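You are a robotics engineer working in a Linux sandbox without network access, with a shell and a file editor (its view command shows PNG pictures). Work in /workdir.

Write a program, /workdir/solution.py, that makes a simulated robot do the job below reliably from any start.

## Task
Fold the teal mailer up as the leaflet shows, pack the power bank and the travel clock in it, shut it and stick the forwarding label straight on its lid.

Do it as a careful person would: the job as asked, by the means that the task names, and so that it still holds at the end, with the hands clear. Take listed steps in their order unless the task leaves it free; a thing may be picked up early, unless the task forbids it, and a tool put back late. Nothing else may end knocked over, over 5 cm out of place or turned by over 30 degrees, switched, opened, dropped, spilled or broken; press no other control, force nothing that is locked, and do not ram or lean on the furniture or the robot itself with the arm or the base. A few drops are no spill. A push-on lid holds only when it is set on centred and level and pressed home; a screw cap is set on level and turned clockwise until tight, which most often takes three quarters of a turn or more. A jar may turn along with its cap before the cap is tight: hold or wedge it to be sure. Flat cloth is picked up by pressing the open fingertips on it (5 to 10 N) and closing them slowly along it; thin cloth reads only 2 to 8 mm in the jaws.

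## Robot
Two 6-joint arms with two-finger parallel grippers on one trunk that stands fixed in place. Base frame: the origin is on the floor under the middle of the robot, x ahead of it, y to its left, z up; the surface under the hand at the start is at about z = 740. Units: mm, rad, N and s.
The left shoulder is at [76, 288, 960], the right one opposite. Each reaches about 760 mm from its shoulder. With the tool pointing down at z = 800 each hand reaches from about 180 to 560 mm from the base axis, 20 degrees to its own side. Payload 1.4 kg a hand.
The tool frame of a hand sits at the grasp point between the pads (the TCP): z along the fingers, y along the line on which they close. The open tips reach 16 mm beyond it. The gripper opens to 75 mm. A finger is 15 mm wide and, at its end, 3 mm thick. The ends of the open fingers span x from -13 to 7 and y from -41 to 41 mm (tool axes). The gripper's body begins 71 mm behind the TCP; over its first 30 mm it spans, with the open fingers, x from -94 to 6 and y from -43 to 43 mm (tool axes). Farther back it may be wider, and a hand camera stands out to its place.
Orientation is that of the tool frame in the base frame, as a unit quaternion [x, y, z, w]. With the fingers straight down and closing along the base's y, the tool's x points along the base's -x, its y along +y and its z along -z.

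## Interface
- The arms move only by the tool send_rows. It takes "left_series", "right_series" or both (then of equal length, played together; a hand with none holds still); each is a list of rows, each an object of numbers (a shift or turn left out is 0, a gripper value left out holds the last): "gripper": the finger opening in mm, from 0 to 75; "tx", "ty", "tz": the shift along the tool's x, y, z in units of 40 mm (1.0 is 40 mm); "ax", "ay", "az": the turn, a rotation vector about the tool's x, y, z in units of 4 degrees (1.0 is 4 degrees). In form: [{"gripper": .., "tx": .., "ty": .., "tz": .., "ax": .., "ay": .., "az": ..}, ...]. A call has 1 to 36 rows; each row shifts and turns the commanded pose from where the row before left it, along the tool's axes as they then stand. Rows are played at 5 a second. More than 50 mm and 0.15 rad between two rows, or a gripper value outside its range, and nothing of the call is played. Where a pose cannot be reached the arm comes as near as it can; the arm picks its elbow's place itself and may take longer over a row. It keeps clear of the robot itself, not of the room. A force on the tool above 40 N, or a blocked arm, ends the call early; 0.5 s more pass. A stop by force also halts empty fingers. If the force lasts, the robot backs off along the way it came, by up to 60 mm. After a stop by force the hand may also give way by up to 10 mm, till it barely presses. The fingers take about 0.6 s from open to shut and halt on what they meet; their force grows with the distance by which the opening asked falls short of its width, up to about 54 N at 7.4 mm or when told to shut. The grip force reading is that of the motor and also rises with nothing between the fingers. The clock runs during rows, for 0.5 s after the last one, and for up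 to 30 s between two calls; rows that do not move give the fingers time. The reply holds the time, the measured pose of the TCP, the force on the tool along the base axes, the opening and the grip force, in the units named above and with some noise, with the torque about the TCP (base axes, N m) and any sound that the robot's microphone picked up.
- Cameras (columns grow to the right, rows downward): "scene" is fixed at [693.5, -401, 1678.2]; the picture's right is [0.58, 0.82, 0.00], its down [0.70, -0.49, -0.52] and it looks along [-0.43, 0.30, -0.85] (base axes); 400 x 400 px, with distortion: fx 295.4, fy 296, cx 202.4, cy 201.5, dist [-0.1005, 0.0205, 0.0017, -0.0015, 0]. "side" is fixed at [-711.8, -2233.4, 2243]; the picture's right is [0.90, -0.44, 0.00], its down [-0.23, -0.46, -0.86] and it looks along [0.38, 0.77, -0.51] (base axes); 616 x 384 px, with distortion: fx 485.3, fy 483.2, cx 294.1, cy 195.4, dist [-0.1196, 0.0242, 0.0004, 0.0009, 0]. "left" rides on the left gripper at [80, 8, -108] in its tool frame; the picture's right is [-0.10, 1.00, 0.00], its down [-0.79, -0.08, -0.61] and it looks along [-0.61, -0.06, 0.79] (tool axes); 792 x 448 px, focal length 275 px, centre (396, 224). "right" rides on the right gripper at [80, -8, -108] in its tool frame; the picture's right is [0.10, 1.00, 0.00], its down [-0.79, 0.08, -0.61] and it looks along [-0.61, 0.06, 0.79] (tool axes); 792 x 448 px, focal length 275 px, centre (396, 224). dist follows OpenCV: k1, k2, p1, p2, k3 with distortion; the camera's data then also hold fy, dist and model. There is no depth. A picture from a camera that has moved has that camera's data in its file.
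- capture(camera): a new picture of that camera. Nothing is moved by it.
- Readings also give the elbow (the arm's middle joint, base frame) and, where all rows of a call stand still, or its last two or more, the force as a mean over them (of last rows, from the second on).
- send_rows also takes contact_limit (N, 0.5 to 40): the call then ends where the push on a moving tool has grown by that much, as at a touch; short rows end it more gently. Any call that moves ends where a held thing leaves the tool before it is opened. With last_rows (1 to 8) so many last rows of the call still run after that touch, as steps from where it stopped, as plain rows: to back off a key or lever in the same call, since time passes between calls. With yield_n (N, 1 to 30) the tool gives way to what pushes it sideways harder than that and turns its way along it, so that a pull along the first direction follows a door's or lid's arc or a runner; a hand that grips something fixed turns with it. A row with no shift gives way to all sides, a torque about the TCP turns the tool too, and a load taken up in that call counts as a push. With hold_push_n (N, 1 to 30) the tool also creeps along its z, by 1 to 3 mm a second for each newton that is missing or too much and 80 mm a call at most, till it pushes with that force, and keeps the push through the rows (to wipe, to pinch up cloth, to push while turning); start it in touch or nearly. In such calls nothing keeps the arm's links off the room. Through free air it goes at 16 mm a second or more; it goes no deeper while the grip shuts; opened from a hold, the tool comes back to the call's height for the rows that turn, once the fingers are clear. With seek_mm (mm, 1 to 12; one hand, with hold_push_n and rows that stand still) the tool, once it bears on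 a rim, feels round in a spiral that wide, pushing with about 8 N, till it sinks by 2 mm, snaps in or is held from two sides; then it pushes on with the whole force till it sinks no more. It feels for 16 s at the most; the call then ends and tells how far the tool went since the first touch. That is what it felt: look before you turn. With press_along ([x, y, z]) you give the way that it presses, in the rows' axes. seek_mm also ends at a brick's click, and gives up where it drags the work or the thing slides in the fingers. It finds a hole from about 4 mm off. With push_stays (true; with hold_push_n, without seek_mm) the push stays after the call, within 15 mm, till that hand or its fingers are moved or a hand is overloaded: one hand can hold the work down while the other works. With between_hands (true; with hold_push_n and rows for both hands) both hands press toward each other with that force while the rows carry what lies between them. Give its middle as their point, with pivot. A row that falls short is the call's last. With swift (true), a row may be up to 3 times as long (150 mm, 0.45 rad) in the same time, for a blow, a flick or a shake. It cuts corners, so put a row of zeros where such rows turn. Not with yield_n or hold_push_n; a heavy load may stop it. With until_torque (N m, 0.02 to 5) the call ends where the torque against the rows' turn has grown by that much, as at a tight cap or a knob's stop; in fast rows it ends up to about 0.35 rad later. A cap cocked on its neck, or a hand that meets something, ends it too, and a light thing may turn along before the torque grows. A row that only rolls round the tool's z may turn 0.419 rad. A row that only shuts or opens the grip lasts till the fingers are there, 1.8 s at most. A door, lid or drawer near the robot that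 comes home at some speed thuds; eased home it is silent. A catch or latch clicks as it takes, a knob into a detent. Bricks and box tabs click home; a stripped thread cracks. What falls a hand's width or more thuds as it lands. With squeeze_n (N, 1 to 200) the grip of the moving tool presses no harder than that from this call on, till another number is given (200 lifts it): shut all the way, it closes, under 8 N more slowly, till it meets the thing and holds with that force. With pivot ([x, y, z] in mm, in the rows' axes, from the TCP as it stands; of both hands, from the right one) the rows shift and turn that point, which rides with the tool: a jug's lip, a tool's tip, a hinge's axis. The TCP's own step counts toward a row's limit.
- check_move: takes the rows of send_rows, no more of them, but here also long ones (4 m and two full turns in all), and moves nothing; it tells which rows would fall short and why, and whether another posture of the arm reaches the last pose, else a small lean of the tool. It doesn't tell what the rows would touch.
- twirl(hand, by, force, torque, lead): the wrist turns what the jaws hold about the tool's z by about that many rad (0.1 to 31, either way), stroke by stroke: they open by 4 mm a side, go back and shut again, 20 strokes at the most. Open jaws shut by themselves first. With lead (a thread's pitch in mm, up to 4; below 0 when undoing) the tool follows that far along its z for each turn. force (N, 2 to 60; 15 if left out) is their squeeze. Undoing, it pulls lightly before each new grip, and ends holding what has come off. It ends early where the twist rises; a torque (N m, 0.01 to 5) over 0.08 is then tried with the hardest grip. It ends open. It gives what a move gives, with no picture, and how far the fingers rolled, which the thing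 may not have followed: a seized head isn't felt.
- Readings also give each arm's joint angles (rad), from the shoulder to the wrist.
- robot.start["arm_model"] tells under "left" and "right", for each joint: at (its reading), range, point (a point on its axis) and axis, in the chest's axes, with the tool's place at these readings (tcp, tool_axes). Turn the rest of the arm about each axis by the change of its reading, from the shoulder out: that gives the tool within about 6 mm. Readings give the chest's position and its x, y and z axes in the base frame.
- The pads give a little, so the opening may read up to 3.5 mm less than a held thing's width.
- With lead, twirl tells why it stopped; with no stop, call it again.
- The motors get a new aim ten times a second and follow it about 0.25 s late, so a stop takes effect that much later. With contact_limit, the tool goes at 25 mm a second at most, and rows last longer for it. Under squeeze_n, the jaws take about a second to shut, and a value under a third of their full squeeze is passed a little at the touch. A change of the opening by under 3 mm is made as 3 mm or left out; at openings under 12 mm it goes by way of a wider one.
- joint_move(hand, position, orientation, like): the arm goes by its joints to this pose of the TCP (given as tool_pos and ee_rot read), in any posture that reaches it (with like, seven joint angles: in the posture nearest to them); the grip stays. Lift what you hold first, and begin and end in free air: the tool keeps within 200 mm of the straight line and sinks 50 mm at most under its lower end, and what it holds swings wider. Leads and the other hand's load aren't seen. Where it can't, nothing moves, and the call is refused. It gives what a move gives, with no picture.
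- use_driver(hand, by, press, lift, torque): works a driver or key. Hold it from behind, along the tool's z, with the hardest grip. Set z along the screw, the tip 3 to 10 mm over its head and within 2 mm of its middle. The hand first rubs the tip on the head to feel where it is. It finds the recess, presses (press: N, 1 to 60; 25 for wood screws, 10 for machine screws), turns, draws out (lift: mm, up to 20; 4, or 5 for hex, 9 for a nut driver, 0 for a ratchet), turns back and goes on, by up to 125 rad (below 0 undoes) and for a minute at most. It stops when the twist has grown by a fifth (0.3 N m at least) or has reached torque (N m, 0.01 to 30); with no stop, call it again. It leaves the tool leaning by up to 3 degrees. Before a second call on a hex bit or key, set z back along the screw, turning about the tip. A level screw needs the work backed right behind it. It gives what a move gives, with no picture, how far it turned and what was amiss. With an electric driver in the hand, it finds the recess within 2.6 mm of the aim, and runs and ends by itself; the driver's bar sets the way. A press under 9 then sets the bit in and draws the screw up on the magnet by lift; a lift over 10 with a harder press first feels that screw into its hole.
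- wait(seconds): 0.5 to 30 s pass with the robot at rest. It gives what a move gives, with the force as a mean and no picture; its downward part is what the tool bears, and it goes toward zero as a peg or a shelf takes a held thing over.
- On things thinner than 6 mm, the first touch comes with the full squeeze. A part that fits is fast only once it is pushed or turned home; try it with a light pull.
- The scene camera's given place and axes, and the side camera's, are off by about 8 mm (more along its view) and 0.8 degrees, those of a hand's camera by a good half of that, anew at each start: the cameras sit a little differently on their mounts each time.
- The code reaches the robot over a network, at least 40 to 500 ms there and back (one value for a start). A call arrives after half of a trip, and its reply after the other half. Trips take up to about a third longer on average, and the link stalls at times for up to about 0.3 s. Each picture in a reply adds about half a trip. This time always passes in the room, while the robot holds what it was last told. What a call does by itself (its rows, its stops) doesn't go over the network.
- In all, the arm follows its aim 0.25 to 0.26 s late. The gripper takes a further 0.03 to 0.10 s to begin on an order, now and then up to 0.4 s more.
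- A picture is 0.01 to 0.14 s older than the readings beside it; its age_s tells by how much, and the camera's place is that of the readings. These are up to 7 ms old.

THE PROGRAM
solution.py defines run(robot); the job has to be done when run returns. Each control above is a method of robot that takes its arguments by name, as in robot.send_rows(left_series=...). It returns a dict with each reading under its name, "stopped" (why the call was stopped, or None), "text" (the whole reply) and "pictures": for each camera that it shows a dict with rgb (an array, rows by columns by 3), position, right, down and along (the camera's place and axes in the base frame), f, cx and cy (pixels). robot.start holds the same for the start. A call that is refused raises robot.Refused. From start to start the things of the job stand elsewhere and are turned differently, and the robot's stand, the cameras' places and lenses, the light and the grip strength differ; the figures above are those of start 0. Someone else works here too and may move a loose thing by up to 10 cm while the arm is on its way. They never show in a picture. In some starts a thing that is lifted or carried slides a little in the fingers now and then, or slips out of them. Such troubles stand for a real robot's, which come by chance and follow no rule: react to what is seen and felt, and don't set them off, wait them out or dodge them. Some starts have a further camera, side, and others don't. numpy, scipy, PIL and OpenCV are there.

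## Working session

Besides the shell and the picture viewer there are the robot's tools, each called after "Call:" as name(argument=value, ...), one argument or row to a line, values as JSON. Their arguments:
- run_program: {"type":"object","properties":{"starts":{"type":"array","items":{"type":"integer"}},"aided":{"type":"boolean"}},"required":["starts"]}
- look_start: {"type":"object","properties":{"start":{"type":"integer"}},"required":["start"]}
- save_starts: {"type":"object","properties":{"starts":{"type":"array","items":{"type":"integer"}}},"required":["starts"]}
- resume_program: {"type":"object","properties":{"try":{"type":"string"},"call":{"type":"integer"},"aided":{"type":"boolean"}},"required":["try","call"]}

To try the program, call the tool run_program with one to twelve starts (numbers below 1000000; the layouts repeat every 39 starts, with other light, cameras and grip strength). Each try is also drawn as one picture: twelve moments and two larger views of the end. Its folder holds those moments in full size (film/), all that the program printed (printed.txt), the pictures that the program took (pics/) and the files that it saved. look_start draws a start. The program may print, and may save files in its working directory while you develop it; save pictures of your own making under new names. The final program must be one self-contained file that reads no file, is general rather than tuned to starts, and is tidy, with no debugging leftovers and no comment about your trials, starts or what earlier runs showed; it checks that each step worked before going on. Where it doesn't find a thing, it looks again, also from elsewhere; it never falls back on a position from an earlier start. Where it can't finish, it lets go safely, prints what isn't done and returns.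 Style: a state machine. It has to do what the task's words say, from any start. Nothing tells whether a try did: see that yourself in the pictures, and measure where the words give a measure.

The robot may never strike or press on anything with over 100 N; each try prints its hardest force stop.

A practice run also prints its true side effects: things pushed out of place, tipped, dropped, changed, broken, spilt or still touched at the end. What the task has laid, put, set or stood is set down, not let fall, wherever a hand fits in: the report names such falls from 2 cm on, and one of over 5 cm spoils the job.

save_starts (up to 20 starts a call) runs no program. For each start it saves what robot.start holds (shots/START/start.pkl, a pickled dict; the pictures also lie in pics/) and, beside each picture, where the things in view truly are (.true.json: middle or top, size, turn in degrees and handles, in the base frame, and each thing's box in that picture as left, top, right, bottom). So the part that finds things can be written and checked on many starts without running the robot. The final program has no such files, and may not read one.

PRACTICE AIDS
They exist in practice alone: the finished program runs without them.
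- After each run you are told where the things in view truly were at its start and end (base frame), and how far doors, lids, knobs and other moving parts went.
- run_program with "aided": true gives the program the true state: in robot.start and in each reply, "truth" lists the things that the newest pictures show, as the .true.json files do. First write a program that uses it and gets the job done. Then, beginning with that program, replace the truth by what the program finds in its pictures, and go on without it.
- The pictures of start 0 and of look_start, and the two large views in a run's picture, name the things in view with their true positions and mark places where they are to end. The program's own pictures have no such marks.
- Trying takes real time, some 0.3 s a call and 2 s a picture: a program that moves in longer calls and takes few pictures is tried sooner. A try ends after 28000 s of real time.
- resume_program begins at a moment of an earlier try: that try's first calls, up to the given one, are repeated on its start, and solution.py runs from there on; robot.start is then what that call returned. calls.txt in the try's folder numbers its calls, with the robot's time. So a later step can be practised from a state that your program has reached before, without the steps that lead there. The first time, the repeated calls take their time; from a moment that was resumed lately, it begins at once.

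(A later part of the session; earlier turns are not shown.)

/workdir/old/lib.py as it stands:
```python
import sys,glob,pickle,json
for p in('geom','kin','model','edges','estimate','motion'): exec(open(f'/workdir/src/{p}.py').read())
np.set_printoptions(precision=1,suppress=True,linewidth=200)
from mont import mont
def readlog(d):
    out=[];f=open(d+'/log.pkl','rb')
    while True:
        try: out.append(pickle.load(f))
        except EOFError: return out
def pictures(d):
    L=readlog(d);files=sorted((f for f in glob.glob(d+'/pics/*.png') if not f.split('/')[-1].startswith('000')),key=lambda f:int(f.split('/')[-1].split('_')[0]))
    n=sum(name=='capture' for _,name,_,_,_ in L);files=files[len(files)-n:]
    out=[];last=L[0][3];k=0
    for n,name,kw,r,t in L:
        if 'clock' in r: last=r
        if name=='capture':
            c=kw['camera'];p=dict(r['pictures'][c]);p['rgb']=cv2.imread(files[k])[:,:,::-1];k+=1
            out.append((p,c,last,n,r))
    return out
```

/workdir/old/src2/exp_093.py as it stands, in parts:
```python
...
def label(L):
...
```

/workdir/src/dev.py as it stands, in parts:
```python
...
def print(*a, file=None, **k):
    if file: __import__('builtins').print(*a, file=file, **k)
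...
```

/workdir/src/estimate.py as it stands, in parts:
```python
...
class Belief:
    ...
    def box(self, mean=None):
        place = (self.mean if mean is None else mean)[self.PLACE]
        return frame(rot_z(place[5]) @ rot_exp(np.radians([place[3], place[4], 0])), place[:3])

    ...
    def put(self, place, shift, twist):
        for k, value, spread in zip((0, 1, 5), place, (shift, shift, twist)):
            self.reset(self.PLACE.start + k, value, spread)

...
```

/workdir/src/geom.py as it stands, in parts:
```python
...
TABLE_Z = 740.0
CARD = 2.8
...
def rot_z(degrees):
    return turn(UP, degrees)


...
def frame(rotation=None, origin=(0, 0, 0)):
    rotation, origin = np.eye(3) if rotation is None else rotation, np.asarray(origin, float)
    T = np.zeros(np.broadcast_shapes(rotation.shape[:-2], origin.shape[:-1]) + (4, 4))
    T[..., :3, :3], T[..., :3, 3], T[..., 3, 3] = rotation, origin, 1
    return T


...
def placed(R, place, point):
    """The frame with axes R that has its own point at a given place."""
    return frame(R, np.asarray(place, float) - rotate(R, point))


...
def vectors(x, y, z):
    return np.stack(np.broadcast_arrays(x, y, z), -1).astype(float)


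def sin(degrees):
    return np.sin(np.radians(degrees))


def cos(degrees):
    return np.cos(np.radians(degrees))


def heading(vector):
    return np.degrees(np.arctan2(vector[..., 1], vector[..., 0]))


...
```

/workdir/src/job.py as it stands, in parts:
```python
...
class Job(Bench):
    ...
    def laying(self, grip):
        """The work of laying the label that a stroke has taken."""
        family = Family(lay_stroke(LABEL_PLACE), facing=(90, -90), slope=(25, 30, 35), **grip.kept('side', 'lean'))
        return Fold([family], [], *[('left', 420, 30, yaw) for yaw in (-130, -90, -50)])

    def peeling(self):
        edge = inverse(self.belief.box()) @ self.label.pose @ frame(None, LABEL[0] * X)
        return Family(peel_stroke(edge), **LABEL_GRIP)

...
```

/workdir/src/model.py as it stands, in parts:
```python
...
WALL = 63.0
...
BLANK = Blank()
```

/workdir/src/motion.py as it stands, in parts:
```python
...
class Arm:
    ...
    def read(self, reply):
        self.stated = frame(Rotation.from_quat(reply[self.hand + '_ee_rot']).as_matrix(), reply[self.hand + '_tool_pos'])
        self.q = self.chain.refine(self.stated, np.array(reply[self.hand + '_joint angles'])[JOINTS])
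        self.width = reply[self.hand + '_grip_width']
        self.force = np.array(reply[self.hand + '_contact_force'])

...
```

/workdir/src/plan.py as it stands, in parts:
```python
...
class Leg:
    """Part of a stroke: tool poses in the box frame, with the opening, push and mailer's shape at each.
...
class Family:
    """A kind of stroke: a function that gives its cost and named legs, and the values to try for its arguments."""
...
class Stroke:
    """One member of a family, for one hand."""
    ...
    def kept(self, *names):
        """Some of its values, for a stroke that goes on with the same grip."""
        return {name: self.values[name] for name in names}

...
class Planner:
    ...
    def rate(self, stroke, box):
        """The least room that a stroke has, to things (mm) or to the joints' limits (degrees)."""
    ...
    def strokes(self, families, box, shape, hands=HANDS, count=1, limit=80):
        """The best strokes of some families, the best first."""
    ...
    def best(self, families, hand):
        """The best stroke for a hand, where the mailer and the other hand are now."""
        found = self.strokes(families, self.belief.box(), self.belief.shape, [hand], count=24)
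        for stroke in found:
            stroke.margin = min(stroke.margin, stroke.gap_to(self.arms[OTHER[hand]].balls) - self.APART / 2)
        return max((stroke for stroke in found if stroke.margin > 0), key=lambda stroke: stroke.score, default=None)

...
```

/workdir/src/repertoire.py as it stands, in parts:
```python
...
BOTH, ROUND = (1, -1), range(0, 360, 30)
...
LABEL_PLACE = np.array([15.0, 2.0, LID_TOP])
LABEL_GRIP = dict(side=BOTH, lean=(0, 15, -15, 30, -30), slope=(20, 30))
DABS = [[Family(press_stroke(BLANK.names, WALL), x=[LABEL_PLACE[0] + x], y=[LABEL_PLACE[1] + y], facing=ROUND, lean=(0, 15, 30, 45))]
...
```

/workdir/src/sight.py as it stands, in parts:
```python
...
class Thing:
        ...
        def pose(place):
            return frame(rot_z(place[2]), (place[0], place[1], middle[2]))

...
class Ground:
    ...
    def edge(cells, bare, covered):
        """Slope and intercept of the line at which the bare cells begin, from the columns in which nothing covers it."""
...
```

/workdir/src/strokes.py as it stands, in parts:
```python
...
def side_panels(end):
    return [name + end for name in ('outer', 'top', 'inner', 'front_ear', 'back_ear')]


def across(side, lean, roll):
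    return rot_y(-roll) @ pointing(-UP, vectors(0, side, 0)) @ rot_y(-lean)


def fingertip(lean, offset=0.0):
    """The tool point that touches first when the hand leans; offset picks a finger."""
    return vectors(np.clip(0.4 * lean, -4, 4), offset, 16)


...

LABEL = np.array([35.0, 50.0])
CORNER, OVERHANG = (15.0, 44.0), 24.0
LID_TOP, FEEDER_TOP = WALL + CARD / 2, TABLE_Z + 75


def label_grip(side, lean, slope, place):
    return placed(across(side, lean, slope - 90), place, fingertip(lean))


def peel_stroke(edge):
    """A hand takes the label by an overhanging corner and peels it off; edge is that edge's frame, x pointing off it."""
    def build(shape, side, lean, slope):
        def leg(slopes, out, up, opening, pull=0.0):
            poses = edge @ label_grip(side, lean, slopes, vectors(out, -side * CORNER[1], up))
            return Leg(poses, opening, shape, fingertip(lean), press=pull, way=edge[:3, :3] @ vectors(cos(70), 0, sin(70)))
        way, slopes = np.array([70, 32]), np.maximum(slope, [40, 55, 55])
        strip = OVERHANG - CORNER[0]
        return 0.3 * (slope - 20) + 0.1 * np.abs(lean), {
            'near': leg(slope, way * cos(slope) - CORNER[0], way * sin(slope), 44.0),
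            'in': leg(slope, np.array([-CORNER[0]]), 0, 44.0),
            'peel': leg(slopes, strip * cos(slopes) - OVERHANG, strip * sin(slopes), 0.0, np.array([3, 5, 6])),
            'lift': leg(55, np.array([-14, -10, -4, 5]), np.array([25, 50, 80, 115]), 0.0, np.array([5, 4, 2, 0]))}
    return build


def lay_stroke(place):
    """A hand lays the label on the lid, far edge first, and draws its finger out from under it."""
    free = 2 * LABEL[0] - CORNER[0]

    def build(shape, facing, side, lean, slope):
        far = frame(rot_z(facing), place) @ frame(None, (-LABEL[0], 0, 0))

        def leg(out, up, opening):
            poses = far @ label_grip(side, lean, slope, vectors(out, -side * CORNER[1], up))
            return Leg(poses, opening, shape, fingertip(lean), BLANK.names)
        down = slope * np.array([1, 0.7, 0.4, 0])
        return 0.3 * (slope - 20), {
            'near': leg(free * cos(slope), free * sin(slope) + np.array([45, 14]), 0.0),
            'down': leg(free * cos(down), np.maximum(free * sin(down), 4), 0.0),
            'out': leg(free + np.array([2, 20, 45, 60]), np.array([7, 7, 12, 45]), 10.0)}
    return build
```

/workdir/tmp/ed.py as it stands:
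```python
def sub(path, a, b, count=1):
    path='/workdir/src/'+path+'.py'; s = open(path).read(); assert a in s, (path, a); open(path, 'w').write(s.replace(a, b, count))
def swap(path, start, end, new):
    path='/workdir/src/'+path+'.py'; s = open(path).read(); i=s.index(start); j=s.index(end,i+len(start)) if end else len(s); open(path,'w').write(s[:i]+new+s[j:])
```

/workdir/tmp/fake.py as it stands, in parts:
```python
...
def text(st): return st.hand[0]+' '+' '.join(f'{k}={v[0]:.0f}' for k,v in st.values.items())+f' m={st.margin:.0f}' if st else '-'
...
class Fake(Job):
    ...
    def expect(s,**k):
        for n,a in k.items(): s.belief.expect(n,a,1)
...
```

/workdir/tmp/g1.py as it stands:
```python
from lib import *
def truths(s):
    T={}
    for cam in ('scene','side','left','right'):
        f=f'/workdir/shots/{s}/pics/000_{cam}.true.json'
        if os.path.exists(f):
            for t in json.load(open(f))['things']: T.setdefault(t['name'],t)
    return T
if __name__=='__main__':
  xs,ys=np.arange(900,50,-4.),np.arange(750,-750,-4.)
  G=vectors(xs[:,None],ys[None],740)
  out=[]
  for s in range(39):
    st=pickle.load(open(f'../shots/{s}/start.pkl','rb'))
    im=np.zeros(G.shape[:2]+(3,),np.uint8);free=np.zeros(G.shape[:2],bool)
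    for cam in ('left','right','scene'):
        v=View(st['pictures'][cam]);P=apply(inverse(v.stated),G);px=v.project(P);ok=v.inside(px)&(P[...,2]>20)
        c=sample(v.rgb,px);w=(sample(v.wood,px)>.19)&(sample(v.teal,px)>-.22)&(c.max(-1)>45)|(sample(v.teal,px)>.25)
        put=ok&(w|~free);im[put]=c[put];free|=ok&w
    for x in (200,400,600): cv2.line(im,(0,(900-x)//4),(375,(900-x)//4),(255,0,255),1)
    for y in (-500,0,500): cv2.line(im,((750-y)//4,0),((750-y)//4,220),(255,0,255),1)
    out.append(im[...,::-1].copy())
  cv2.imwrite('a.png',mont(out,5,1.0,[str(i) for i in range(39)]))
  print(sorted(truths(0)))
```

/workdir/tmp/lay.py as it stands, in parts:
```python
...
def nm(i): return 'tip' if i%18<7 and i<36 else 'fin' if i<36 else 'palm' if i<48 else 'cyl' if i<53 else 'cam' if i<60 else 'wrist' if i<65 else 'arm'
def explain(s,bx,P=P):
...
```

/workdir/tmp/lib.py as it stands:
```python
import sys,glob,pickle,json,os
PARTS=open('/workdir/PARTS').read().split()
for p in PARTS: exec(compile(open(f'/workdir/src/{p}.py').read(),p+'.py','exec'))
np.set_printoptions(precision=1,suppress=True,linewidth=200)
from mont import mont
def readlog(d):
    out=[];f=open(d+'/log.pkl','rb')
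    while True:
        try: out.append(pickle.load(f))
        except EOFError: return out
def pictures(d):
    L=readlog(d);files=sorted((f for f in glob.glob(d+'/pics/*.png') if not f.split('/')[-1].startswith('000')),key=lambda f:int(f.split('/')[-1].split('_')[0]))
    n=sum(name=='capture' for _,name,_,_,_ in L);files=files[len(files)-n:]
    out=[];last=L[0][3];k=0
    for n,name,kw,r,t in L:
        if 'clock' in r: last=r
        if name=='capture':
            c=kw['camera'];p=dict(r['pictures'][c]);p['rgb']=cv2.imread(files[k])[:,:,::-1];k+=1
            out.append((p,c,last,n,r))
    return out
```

```bash
cd /workdir/tmp && cat fake.py && cat all.sh && cat lay.py | head -30
```

```text
from g1 import *
import time, traceback
class FLens(Lens):
    def __init__(s,p):
        Lens.__init__(s,p); s.k=list(p.get('dist',[0]*5))
    def project(s,P):
        f=P[...,:2]/np.maximum(P[...,2:],1); r=np.minimum((f**2).sum(-1,keepdims=True),1.5)
        return f*(1+s.k[0]*r+s.k[1]*r*r)*s.focal+s.centre
class FShot:
    def __init__(s,p):
        s.lens=FLens(p); s.camera=frame(np.array([p['right'],p['down'],p['along']]).T,p['position']); s.image=np.ascontiguousarray(p['rgb'][...,:3])
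    def hidden(s,P): return np.zeros(P.shape[:-1],bool)
def ground(job,st):
    g=Ground([FShot(p) for p in st['pictures'].values()],job.belief.box()@BLANK.frames(job.belief.shape),job.planner.blocks.values())
    free=g.room>0
    free[:int((470-60)/6),:int((500+780)/6)]=True
    g.room=6*ndimage.distance_transform_edt(ndimage.binary_fill_holes(free)); g.right=(0,min(np.polyval(g.right,450),-520)); g.near=(0,min(np.polyval(g.near,0),310)); return g
class FRig(Rig):
    heard=property(lambda s:'click click',lambda s,v:None)
    calls=rows=shots=0
    def play(s,moves,rest=0,**o):
        s.calls+=1
        for h,(c,op) in moves.items():
            a=s.arms[h]; st=a.even(c,op); s.rows+=len(st)+rest; a.q=a.q_command=st[-1][0]; a.width=a.opening=st[-1][1]
        return True
    def pause(s,t): pass
    def shot(s,h): s.shots+=1; return Shot(s.arms[h],s.arms[h].q,[a.balls[0] for a in s.arms.values()])
Arm.commands=lambda s,path,forces=None,point=None: np.array(path).reshape(-1,6)
class Robot:
    class Refused(Exception): pass
def text(st): return st.hand[0]+' '+' '.join(f'{k}={v[0]:.0f}' for k,v in st.values.items())+f' m={st.margin:.0f}' if st else '-'
RESULT=dict(front_earL=24)
class Fake(Job):
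    def __init__(s,n,verbose):
        r=Robot(); r.start=st=pickle.load(open(f'/workdir/shots/{n}/start.pkl','rb')); Job.__init__(s,r); s.rig.__class__=FRig; s.verbose=verbose; s.notes=[]; s.n=n
        s.T=T=truths(n); m=T['teal mailer']; s.belief.put((*m['centre'][:2],m['yaw']),1,1)
        for i in s.items:
            t=T[i.name]; i.pose=frame(rot_z(t['yaw']),(*t['centre'][:2],TABLE_Z)); s.planner.blocks[i.name]=i.block
        l,f=T['forwarding label'],T.get('label feeder')
        away=np.subtract(l['centre'],f['centre']) if f else rot_z(l['yaw']-90)[:,0]
        yaw=max((l['yaw']+k for k in (90,270)),key=lambda a:rot_z(a)[:2,0]@away[:2])
        s.label.pose=frame(rot_z(yaw),(*l['centre'][:2],FEEDER_TOP)); s.planner.blocks['feeder']=Block(s.label.pose@frame(None,(-49,0,-38)),(60,60,38))
        s.planner.ground=ground(s,st); s.state=State.RAISE_EAR; s.least={}
        for h in HANDS: s.rig.move(h,frame(DOWN,s.HOME*(1,SIDE[h],1)),WIDE)
    def say(s,*a):
        if s.verbose: print(*a)
    def step(s,state):
        s.say('==',state.name,f'{time.process_time():.0f}s',s.rig.calls); s.pending=state; s.visits[state]+=1
        if state.name==os.environ.get('STOP'): return State.DONE
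        if s.visits[state]>14: raise Setback('loop')
        return getattr(s,state.name.lower())()
    def notice(s,*a): pass
    def inspect(s,*a): return True
    def shut_on(s,*a): pass
    def check_load(s): pass
    def spot(s,t,shots): s.planner.blocks.setdefault(t.name,t.block) if t is not s.label else 0; return True
    def inside(s,item,shot):
        x=-SLOT if not s.packed else SLOT; s.packed[item.name]=np.array([(x+d,0,17) for d in range(-20,20)]); return True
    def label_error(s):
        s.gaze('right',apply(s.belief.box(),LABEL_PLACE)); return np.eye(4)
    def expect(s,**k):
        for n,a in k.items(): s.belief.expect(n,a,1)
    def choose(s,f,h):
        st=Job.choose(s,f,h); s.say('  stroke',text(st)); s.least[s.pending.name]=min(s.least.get(s.pending.name,99),st.margin); return st
    def take(s,hold):
        if not hold.same(s.hold): s.say('  take',text(hold)); s.notes.append('t')
        Job.take(s,hold)
    def carry(s,p,*a): b=s.belief.place; s.notes.append('s'); Job.carry(s,p,*a); s.say('  carry',b,p,s.belief.place)
    def drag(s,p): b=s.belief.place; s.notes.append('d'); Job.drag(s,p); s.say('  drag',b,p,s.belief.place)
    def set_aside(s):
        i=s.loads['right'].thing; Job.set_aside(s); s.say('  parked',i.name,i.pose[:2,3]); s.notes.append('P')
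    def grasp(s,*a):
        st=Job.grasp(s,*a); s.say('  grasp',a[0].name,text(st)); return st
def one(n,verbose=False):
    t=time.process_time(); j=Fake(n,verbose); err=''
    try: j.run()
    except Exception as e: err=f'{j.pending.name}: {e} '+' '.join(f'{x.name}' for x in traceback.extract_tb(e.__traceback__)[3:])
    print(n,f'{time.process_time()-t:.0f}s calls {j.rig.calls}+{j.rig.shots} rows {j.rig.rows}',dict(Counter(j.notes)),{k:round(float(v),1) for k,v in j.least.items() if v<4},err,flush=True); return j
if __name__=='__main__':
    a=sys.argv[1:]; v='-v' in a
    for n in [int(x) for x in a if x!='-v'] or range(39): j=one(n,v)
#!/bin/bash
cd /workdir/tmp; export OMP_NUM_THREADS=1 OPENBLAS_NUM_THREADS=1
L=${@:-$(seq 0 38)}; echo $L | tr ' ' '\n' | xargs -P 2 -n 1 python3 fake.py > all.txt 2>&1; sort -n all.txt | cut -c1-200
from lib import *
import time
st=pickle.load(open('/workdir/shots/3/start.pkl','rb'));A={h:Arm(h,st) for h in HANDS}
B=Belief({h:A[h].model for h in HANDS});P=Planner(A,B)
class Open:
    near,right=200,-560
    def gaps(s,p): return np.minimum(720-p[...,0],560-p[...,1])
    def support(s,p): return np.minimum(p[...,0]-s.near,p[...,1]-s.right)
P.ground=Open()
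FLAT=np.zeros(BLANK.count)
def box(x,y,yaw): return frame(rot_z(yaw),(x,y,TABLE_Z+CARD/2))
def show(s): return s.hand[0]+' '+' '.join(f'{k}={v[0]:.0f}' for k,v in s.values.items())+f' m={s.margin:.0f} s={s.score:.0f}' if s else '-'
def nm(i): return 'tip' if i%18<7 and i<36 else 'fin' if i<36 else 'palm' if i<48 else 'cyl' if i<53 else 'cam' if i<60 else 'wrist' if i<65 else 'arm'
def explain(s,bx,P=P):
    arm=P.arms[s.hand]
    for n,leg in s.legs.items():
        base=frame(None,leg.raised*UP)@bx
        q,spare=arm.model.solve(base@leg.poses,exact=False);balls=Bulk.centres(arm.model.links(q),leg.openings)
        urged=q+arm.model.strain(q,rotate(bx[:3,:3],leg.forces),leg.point)
        card=(BLANK.gaps(base@BLANK.frames(leg.shape),balls)-Bulk.RADII+2)*Bulk.CARE;card[:,leg.touches,:Bulk.FINGERS]=np.inf
        room=P.work_gaps(balls);i=np.unravel_index(card.argmin(),card.shape);j=np.unravel_index(room.argmin(),room.shape)
        print(f'  {n}: spare {spare.min():.0f}@{spare.argmin()} q{np.degrees(q[spare.argmin()]).round()} urged {arm.model.spare(urged).min()+4:.0f} card {card.min():.0f}@{i[0]} {BLANK.names[i[1]]} {nm(i[2])} room {room.min():.0f}@{j[0]} {nm(j[1])} body {P.body_gap(Bulk.centres(arm.chain.forward(urged),leg.openings)).min():.0f}')
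def best(fam,bx,shape,hands=HANDS,limit=300,P=P):
    out=[]
    cost,poses=fam.outline(shape)
    for h in hands:
        spare=P.arms[h].model.solve(bx@poses,exact=False)[1].min(1);bound=np.minimum(spare,14)-cost
        for r in np.argsort(-bound)[:limit]:
            if out and max(o.score for o in out)>=bound[r]: break
            s=Stroke(fam,r,h,shape);P.rate(s,bx);out.append(s)
```

```bash
cd /workdir && python3 - <<'E'
import sys; sys.path.insert(0,'tmp')
from ed import *
swap('strokes','LABEL = np.array',None,'''LABEL = np.array([35.0, 50.0])
LABEL_BITE, OVERHANG, DROOP = 15.0, 24.0, 35.0
LID_TOP, FEEDER_TOP = WALL + CARD / 2, TABLE_Z + 75


def label_grip(side, lean, slope, place):
    return placed(across(side, lean, slope - 90), place, fingertip(lean))


def peel_stroke(edge):
    """A hand takes the label by its overhanging edge and peels it off; edge is that edge's frame, x pointing off it."""
    def build(shape, side, lean, slope, along):
        def leg(slopes, out, up, opening, pull=0.0):
            poses = edge @ label_grip(side, lean, slopes, vectors(out, along, up))
            return Leg(poses, opening, shape, fingertip(lean), press=pull, way=edge[:3, :3] @ vectors(cos(70), 0, sin(70)))
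        way, slopes = np.array([60, 32]), np.maximum(slope, [40, 55, 55])
        strip = OVERHANG - LABEL_BITE
        return 0.2 * (slope - 20) + 0.06 * np.abs(lean) + 0.15 * np.abs(along), {
            'near': leg(slope, way * cos(slope) - LABEL_BITE, way * sin(slope), 44.0),
            'in': leg(slope, np.array([-LABEL_BITE]), 0, 44.0),
            'peel': leg(slopes, strip * cos(slopes) - OVERHANG, strip * sin(slopes), 0.0, np.array([3, 5, 6])),
            'lift': leg(55, np.array([-14, -10, -4, 0]), np.array([25, 50, 75, 100]), 0.0, np.array([5, 4, 2, 0]))}
    return build


def lay_stroke(place):
    """A hand lays the drooping label on the lid, far edge first, and draws its finger out from under it."""
    free = 2 * LABEL[0] - LABEL_BITE

    def build(shape, facing, side, lean, slope, along):
        far = frame(rot_z(facing), place) @ frame(None, (-LABEL[0], 0, 0))

        def leg(out, up, opening):
            poses = far @ label_grip(side, lean, slope, vectors(out, along, up))
            return Leg(poses, opening, shape, fingertip(lean), BLANK.names)
        down = np.array([DROOP, 25, 15, 6])
        return 0.3 * (slope - 20), {
            'near': leg(free * cos(DROOP), free * sin(DROOP) + np.array([40, 12]), 0.0),
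            'down': leg(free * cos(down), free * sin(down), 0.0),
            'out': leg(free + np.array([2, 20, 45, 60]), np.array([7, 7, 12, 45]), 10.0)}
    return build
''')
sub('repertoire',"LABEL_GRIP = dict(side=BOTH, lean=(0, 15, -15, 30, -30), slope=(20, 30))","LABEL_GRIP = dict(side=BOTH, lean=range(-45, 46, 15), slope=(20, 30, 40), along=(0, 25, -25))")
sub('job',"grip.kept('side', 'lean'))","grip.kept('side', 'lean', 'along'))")
E
cd tmp; cat > l2.py <<'E'
from fake import *
SH=dict(front=89.5,back=89.5,lid=90,tuck=90,wingL=90,wingR=90)
for e in 'LR': SH.update(zip(side_panels(e),(89.5,82,97.5,89.5,89.5)))
def show(j,place):
    j.belief.put(place,1,1); P=j.planner
    grips=P.strokes([j.peeling()],j.belief.box(),j.belief.shape,['left'],count=40,limit=300)
    for g in grips:
        l=P.best(j.laying(g).works,'left')
        if l: return text(g)+' | '+text(l)
    return f'NONE {len(grips)} '+(text(grips[0]) if grips else '')
for n in [int(a) for a in sys.argv[1:]] or range(39):
    j=Fake(n,False); j.expect(**SH)
    for i in j.items: j.planner.blocks.pop(i.name)
    print(n,j.label.pose[:2,3].round(),round(heading(j.label.pose[:3,0])),show(j,(420,-30,-130)).replace('side=','').replace('lean=','L').replace('slope=','S').replace('along=','A').replace('facing=','F'),flush=True)
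E
python3 l2.py
```

```text
0 [371. 370.] 151 l 1 L30 S40 A0 m=4 | l F-90 S25 1 L30 A0 m=16
1 [413. 431.] -174 l -1 L-45 S30 A0 m=13 | l F-90 S35 -1 L-45 A0 m=1
2 [518. 338.] -146 l -1 L0 S20 A0 m=25 | l F-90 S25 -1 L0 A0 m=19
3 [588. 305.] -156 l -1 L0 S20 A0 m=23 | l F-90 S25 -1 L0 A0 m=19
4 [298. 472.] 161 NONE 0 
5 [374. 431.] 165 l 1 L30 S40 A25 m=0 | l F-90 S25 1 L30 A25 m=11
6 [415. 307.] -142 l -1 L0 S20 A0 m=14 | l F-90 S25 -1 L0 A0 m=19
7 [430. 365.] 164 l 1 L0 S30 A0 m=13 | l F-90 S25 1 L0 A0 m=15
8 [404. 456.] -159 l -1 L-45 S30 A0 m=15 | l F-90 S35 -1 L-45 A0 m=0
9 [551. 298.] -174 l -1 L-15 S20 A0 m=21 | l F-90 S30 -1 L-15 A0 m=22
10 [349. 339.] 145 NONE 0 
11 [273. 384.] 176 NONE 0 
12 [399. 234.] -145 l -1 L0 S30 A0 m=22 | l F-90 S25 -1 L0 A0 m=19
13 [335. 374.] -152 l -1 L-30 S30 A0 m=18 | l F-90 S35 -1 L-30 A0 m=16
14 [433. 411.] 158 l 1 L30 S40 A0 m=15 | l F-90 S25 1 L30 A0 m=16
15 [330. 414.] -158 l -1 L-45 S30 A0 m=13 | l F-90 S35 -1 L-45 A0 m=0
16 [543. 396.] 175 l 1 L0 S30 A0 m=17 | l F-90 S25 1 L0 A0 m=15
17 [368. 493.] 147 NONE 0 
18 [293. 383.] 150 NONE 0 
19 [551. 350.] 161 l 1 L0 S20 A0 m=23 | l F-90 S25 1 L0 A0 m=15
20 [613. 314.] 155 l 1 L0 S20 A0 m=23 | l F-90 S25 1 L0 A0 m=15
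21 [271. 440.] -158 NONE 1 l -1 L-45 S40 A25 m=1
22 [445. 377.] 176 l 1 L-15 S20 A0 m=19 | l F-90 S25 1 L-15 A0 m=19
23 [397. 482.] 172 NONE 1 l -1 L-45 S40 A25 m=1
24 [595. 299.] 174 l 1 L0 S20 A0 m=18 | l F-90 S25 1 L0 A0 m=15
25 [511. 358.] 177 l 1 L-15 S20 A0 m=22 | l F-90 S25 1 L-15 A0 m=19
26 [394. 299.] 178 l -1 L-45 S30 A0 m=13 | l F-90 S35 -1 L-45 A0 m=0
27 [633. 386.] -175 l 1 L0 S20 A0 m=19 | l F-90 S25 1 L0 A0 m=15
28 [481. 314.] -170 l -1 L-15 S20 A0 m=16 | l F-90 S30 -1 L-15 A0 m=22
29 [510. 161.] 169 l 1 L-30 S20 A0 m=14 | l F-90 S35 1 L-30 A0 m=0
30 [448. 387.] 167 l -1 L-45 S40 A0 m=12 | l F-90 S35 -1 L-45 A0 m=1
31 [521. 319.] -174 l -1 L-15 S20 A0 m=14 | l F-90 S30 -1 L-15 A0 m=22
32 [524. 448.] 158 l 1 L15 S40 A0 m=17 | l F-90 S25 1 L15 A0 m=16
33 [484. 396.] -179 l 1 L-15 S20 A0 m=22 | l F-90 S25 1 L-15 A0 m=19
34 [557. 295.] 143 l 1 L0 S20 A0 m=18 | l F-90 S25 1 L0 A0 m=15
35 [494. 319.] -153 l -1 L0 S20 A0 m=24 | l F-90 S25 -1 L0 A0 m=19
36 [403. 357.] -162 l -1 L-30 S30 A0 m=19 | l F-90 S35 -1 L-30 A0 m=16
37 [504. 278.] 166 l 1 L-15 S20 A0 m=22 | l F-90 S25 1 L-15 A0 m=19
38 [617. 310.] -152 l -1 L0 S20 A0 m=23 | l F-90 S25 -1 L0 A0 m=19
```

```bash
cd /workdir && python3 - <<'E'
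import sys; sys.path.insert(0,'tmp')
from ed import *
swap('strokes','def peel_stroke','def lay_stroke','''def peel_stroke(edge):
    """The fingers bend the label's overhang up between them and peel it off; edge is the feeder's, x pointing off it."""
    def build(shape, side, lean, slope, along):
        def leg(slopes, out, opening, up=0.0, pull=0.0):
            poses = edge @ label_grip(side, lean, slopes, vectors(out * cos(slopes), along, out * sin(slopes) + up))
            return Leg(poses, opening, shape, fingertip(lean), press=pull, way=edge[:3, :3] @ vectors(cos(70), 0, sin(70)))
        bare, opening = np.clip(OVERHANG * cos(slope) - 9.5, 4, 9), 2 * OVERHANG * sin(slope) + 22
        steep = np.maximum(slope, [40, 55, 55])
        return 0.1 * np.abs(slope - 35) + 0.12 * np.abs(lean) + 0.15 * np.abs(along), {
            'near': leg(slope, np.array([70, 36]), opening),
            'in': leg(slope, bare + np.zeros(1), opening),
            'peel': leg(steep, bare, 0.0, pull=np.array([3, 5, 6])),
            'lift': leg(steep[..., -1:], np.array([17, 24, 34, 42]), 0.0, np.array([11, 30, 47, 65]), np.array([5, 4, 2, 0]))}
    return build


''')
sub('strokes',"LABEL_BITE, OVERHANG, DROOP = 15.0","LABEL_BITE, OVERHANG, DROOP = 17.0")
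sub('repertoire',"lean=range(-45, 46, 15), slope=(20, 30, 40), along=(0, 25, -25))","lean=range(-30, 31, 10), slope=(25, 35, 45, 55, 62), along=(0, 25, -25))")
sub('job',"frame(None, LABEL[0] * X)","frame(None, (LABEL[0] - OVERHANG) * X)")
E
cd tmp; python3 l2.py
```

```text
0 [371. 370.] 151 l 1 L0 S55 A0 m=18 | l F-90 S25 1 L0 A0 m=15
1 [413. 431.] -174 l -1 L0 S62 A0 m=17 | l F-90 S25 -1 L0 A0 m=19
2 [518. 338.] -146 l -1 L0 S35 A0 m=25 | l F-90 S25 -1 L0 A0 m=19
3 [588. 305.] -156 l -1 L0 S35 A0 m=23 | l F-90 S25 -1 L0 A0 m=19
4 [298. 472.] 161 NONE 0 
5 [374. 431.] 165 l 1 L20 S62 A0 m=17 | l F-90 S25 1 L20 A0 m=18
6 [415. 307.] -142 l -1 L0 S35 A0 m=30 | l F-90 S25 -1 L0 A0 m=19
7 [430. 365.] 164 l 1 L0 S35 A0 m=17 | l F-90 S25 1 L0 A0 m=15
8 [404. 456.] -159 l 1 L10 S45 A0 m=14 | l F-90 S25 1 L10 A0 m=16
9 [551. 298.] -174 l 1 L0 S35 A0 m=19 | l F-90 S25 1 L0 A0 m=15
10 [349. 339.] 145 l 1 L10 S62 A0 m=18 | l F-90 S25 1 L10 A0 m=16
11 [273. 384.] 176 l 1 L20 S62 A0 m=6 | l F-90 S25 1 L20 A0 m=18
12 [399. 234.] -145 l -1 L0 S35 A0 m=28 | l F-90 S25 -1 L0 A0 m=19
13 [335. 374.] -152 l -1 L0 S55 A0 m=16 | l F-90 S25 -1 L0 A0 m=19
14 [433. 411.] 158 l 1 L0 S55 A0 m=17 | l F-90 S25 1 L0 A0 m=15
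15 [330. 414.] -158 l 1 L0 S62 A0 m=18 | l F-90 S25 1 L0 A0 m=15
16 [543. 396.] 175 l 1 L0 S35 A0 m=18 | l F-90 S25 1 L0 A0 m=15
17 [368. 493.] 147 NONE 0 
18 [293. 383.] 150 l 1 L30 S62 A0 m=7 | l F-90 S25 1 L30 A0 m=16
19 [551. 350.] 161 l 1 L0 S35 A0 m=23 | l F-90 S25 1 L0 A0 m=15
20 [613. 314.] 155 l 1 L0 S35 A0 m=23 | l F-90 S25 1 L0 A0 m=15
21 [271. 440.] -158 l -1 L-30 S62 A0 m=17 | l F-90 S35 -1 L-30 A0 m=14
22 [445. 377.] 176 l 1 L0 S35 A0 m=16 | l F-90 S25 1 L0 A0 m=15
23 [397. 482.] 172 l 1 L30 S62 A25 m=17 | l F-90 S25 1 L30 A25 m=11
24 [595. 299.] 174 l 1 L0 S35 A0 m=20 | l F-90 S25 1 L0 A0 m=15
25 [511. 358.] 177 l 1 L0 S35 A0 m=20 | l F-90 S25 1 L0 A0 m=15
26 [394. 299.] 178 l 1 L0 S55 A0 m=18 | l F-90 S25 1 L0 A0 m=15
27 [633. 386.] -175 l 1 L0 S35 A0 m=19 | l F-90 S25 1 L0 A0 m=15
28 [481. 314.] -170 l -1 L0 S35 A0 m=16 | l F-90 S25 -1 L0 A0 m=19
29 [510. 161.] 169 l 1 L0 S35 A0 m=19 | l F-90 S25 1 L0 A0 m=15
30 [448. 387.] 167 l 1 L10 S55 A0 m=17 | l F-90 S25 1 L10 A0 m=16
31 [521. 319.] -174 l 1 L0 S35 A0 m=19 | l F-90 S25 1 L0 A0 m=15
32 [524. 448.] 158 l 1 L0 S45 A0 m=17 | l F-90 S25 1 L0 A0 m=15
33 [484. 396.] -179 l 1 L0 S35 A0 m=20 | l F-90 S25 1 L0 A0 m=15
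34 [557. 295.] 143 l 1 L0 S35 A0 m=27 | l F-90 S25 1 L0 A0 m=15
35 [494. 319.] -153 l -1 L0 S35 A0 m=24 | l F-90 S25 -1 L0 A0 m=19
36 [403. 357.] -162 l -1 L0 S45 A0 m=14 | l F-90 S25 -1 L0 A0 m=19
37 [504. 278.] 166 l 1 L0 S35 A0 m=20 | l F-90 S25 1 L0 A0 m=15
38 [617. 310.] -152 l -1 L0 S35 A0 m=23 | l F-90 S25 -1 L0 A0 m=19
```

```bash
cd /workdir/tmp && cat > l3.py <<'E'
from fake import *
src=open('lay.py').read(); exec(src[src.index('def nm('):].replace(',P=P',',P'))
SH=dict(front=89.5,back=89.5,lid=90,tuck=90,wingL=90,wingR=90)
for e in 'LR': SH.update(zip(side_panels(e),(89.5,82,97.5,89.5,89.5)))
for n in [int(a) for a in sys.argv[1:]]:
    j=Fake(n,False); j.expect(**SH); j.belief.put((420,-30,-130),1,1)
    fam=j.peeling(); fam=Family(fam.build,side=BOTH,lean=range(-60,61,10),slope=(25,35,45,55,62,70),along=(0,25,-25,40,-40))
    out=[j.planner.rate(Stroke(fam,r,'left',j.belief.shape),j.belief.box()) for r in range(len(fam.rows))]
    out.sort(key=lambda s:-s.margin); print(n,[text(s) for s in out[:5]]); explain(out[0],j.belief.box(),j.planner)
    s=[s for s in out if abs(s.values['lean'][0])<=30 and s.values['slope'][0]<=62][0]; print(text(s)); explain(s,j.belief.box(),j.planner)
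E
python3 l3.py 4 17; python3 - <<'E'
import cv2,numpy as np
cv2.imwrite('/workdir/tmp/a.png',np.hstack([cv2.resize(cv2.imread(f'/workdir/shots/{n}/pics/000_scene.png'),None,fx=1.5,fy=1.5) for n in (4,17)]))
E
```

```text
Traceback (most recent call last):
  File "/workdir/tmp/l3.py", line 2, in <module>
    src=open('lay.py').read(); exec(src[src.index('def nm('):].replace(',P=P',',P'))
                               ~~~~^^^^^^^^^^^^^^^^^^^^^^^^^^^^^^^^^^^^^^^^^^^^^^^^^
  File "<string>", line 11
    def best(fam,bx,shape,hands=HANDS,limit=300,P):
                                                ^
SyntaxError: parameter without a default follows parameter with a default
```

View /workdir/tmp/a.png

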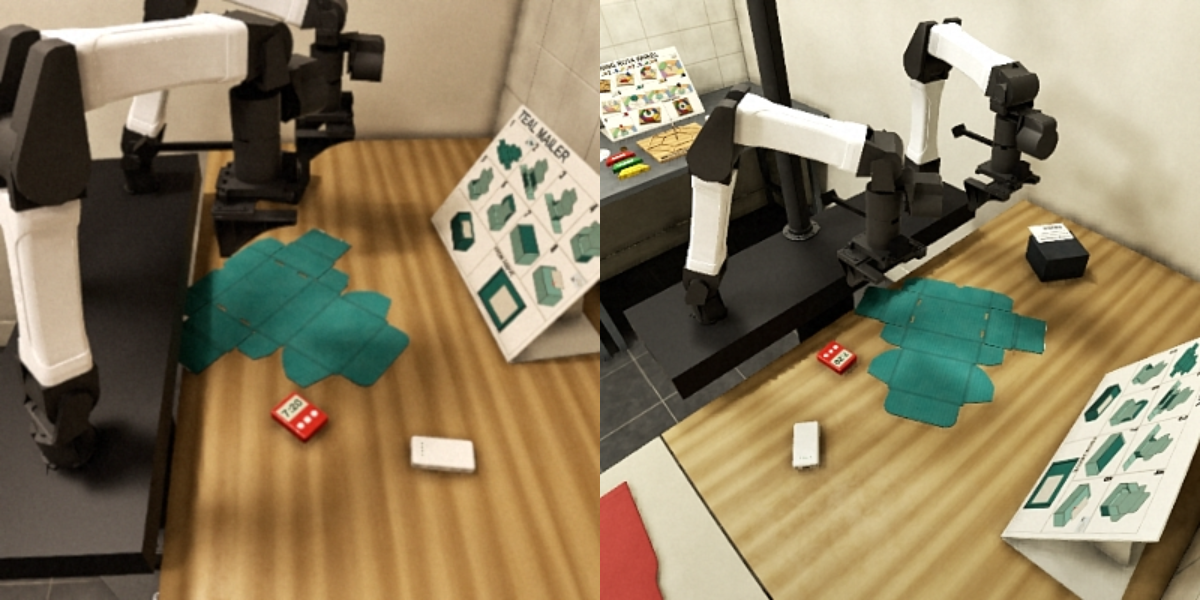

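```bash
cd /workdir/tmp && sed -i "s/.replace(',P=P',',P')/.replace(',P=P',',P=None')/" l3.py && python3 l3.py 4 17
```

```text
4 ['l side=1 lean=20 slope=70 along=40 m=17', 'l side=1 lean=30 slope=70 along=0 m=16', 'l side=1 lean=30 slope=70 along=25 m=16', 'l side=1 lean=40 slope=70 along=-25 m=16', 'l side=1 lean=30 slope=70 along=40 m=14']
  near: spare 26@1 q[-47. -16. 149.  21.  82.  30.] urged 30 card 209@0 wingR arm room 19@0 wrist body 40
  in: spare 23@0 q[-44. -10. 152.  11.  83.  32.] urged 27 card 207@0 lid cam room 32@0 wrist body 30
  peel: spare 23@0 q[-44. -10. 152.  11.  83.  32.] urged 27 card 207@0 lid cam room 17@0 tip body 48
  lift: spare 26@0 q[-45. -14. 149.  19.  82.  31.] urged 31 card 208@3 wingR arm room 29@3 wrist body 66
l side=1 lean=30 slope=62 along=40 m=-4
  near: spare 13@1 q[-51. -28. 162.   8.  78.  32.] urged 17 card 205@1 lid cam room -4@0 wrist body 20
  in: spare 10@0 q[-46. -18. 165.  -6.  81.  36.] urged 14 card 194@0 lid cam room 29@0 palm body 19
  peel: spare 10@0 q[-46. -18. 165.  -6.  81.  36.] urged 14 card 194@0 lid cam room 16@0 tip body 25
  lift: spare 13@0 q[-48. -25. 162.   4.  80.  34.] urged 18 card 202@0 lid cam room 9@3 wrist body 43
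17 ['l side=1 lean=10 slope=70 along=40 m=17', 'l side=1 lean=10 slope=70 along=25 m=17', 'l side=1 lean=20 slope=70 along=25 m=17', 'l side=1 lean=0 slope=70 along=25 m=17', 'l side=1 lean=20 slope=70 along=0 m=17']
  near: spare 47@0 q[-47.   8. 117.  41.  73.  14.] urged 51 card 208@1 outerL arm room 22@0 arm body 105
  in: spare 51@0 q[-43.  16. 124.  26.  74.  18.] urged 55 card 208@0 front_earL arm room 37@0 arm body 89
  peel: spare 51@0 q[-43.  16. 124.  26.  74.  18.] urged 56 card 208@0 front_earL arm room 17@0 tip body 92
  lift: spare 38@3 q[-45.   6. 110.  50.  73.  16.] urged 42 card 208@1 wingL arm room 27@3 arm body 108
l side=1 lean=-20 slope=62 along=40 m=3
  near: spare 11@0 q[-52.  37.  86.  77.  62.  -5.] urged 15 card 208@1 wingL arm room 3@0 arm body 132
  in: spare 24@0 q[-47.  43.  91.  64.  61.   0.] urged 28 card 208@0 wingL arm room 13@0 arm body 125
  peel: spare 24@0 q[-47.  43.  91.  64.  61.   0.] urged 26 card 208@0 wingL arm room 13@0 arm body 128
  lift: spare 4@3 q[-50.  35.  81.  84.  62.  -3.] urged 8 card 208@0 wingL arm room 7@3 arm body 146
```

```bash
cd /workdir/tmp && cat > l4.py <<'E'
from fake import *
SH=dict(front=89.5,back=89.5,lid=90,tuck=90,wingL=90,wingR=90)
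for e in 'LR': SH.update(zip(side_panels(e),(89.5,82,97.5,89.5,89.5)))
for n in [int(a) for a in sys.argv[1:]]:
    j=Fake(n,False); j.expect(**SH); j.belief.put((420,-30,-130),1,1); out=[]
    for i in j.items: j.planner.blocks.pop(i.name)
    for sl in (35,45,55,62):
        fam=Family(j.peeling().build,side=BOTH,lean=range(-80,81,10),slope=[sl],along=(0,25,-25,40,-40))
        g=j.planner.strokes([fam],j.belief.box(),j.belief.shape,['left'],limit=300)
        if g: out.append((text(g[0])+' | '+text(j.planner.best(j.laying(g[0]).works,'left'))[-5:]).replace('side=','').replace('lean=','L').replace('slope=','S').replace('along=','A'))
    print(n,out)
E
python3 l4.py 0 1 4 5 10 11 15 17 18 21 23
```

```text
0 ['l 1 L30 S35 A0 m=1 |  m=16', 'l 1 L20 S45 A0 m=16 |  m=18', 'l 1 L0 S55 A0 m=18 |  m=15', 'l 1 L0 S62 A0 m=17 |  m=15']
1 ['l -1 L-40 S35 A0 m=12 | 0 m=6', 'l 1 L20 S45 A0 m=13 |  m=18', 'l 1 L20 S55 A0 m=18 |  m=18', 'l -1 L0 S62 A0 m=17 |  m=19']
4 ['l 1 L50 S62 A-25 m=3 | -']
5 ['l -1 L-70 S35 A40 m=6 | -', 'l 1 L40 S45 A0 m=3 | 0 m=6', 'l 1 L30 S55 A0 m=17 |  m=16', 'l 1 L20 S62 A0 m=17 |  m=18']
10 ['l 1 L30 S45 A0 m=3 |  m=16', 'l 1 L20 S55 A0 m=13 |  m=18', 'l 1 L10 S62 A0 m=18 |  m=16']
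11 ['l 1 L20 S55 A0 m=1 |  m=18', 'l 1 L20 S62 A0 m=6 |  m=18']
15 ['l -1 L-40 S35 A0 m=18 | 0 m=6', 'l -1 L-30 S45 A0 m=19 |  m=14', 'l 1 L-10 S55 A0 m=16 |  m=17', 'l 1 L0 S62 A0 m=18 |  m=15']
17 ['l 1 L60 S55 A-25 m=11 | -', 'l 1 L50 S62 A0 m=16 | -']
18 ['l 1 L30 S62 A0 m=7 |  m=16']
21 ['l -1 L-60 S35 A40 m=12 | -', 'l -1 L-40 S45 A40 m=14 | -', 'l -1 L-40 S55 A0 m=16 | 0 m=6', 'l -1 L-30 S62 A0 m=17 |  m=14']
23 ['l -1 L-50 S35 A0 m=1 | -', 'l -1 L-50 S45 A0 m=7 | -', 'l 1 L50 S55 A0 m=15 | -', 'l 1 L40 S62 A0 m=16 | 0 m=6']
```

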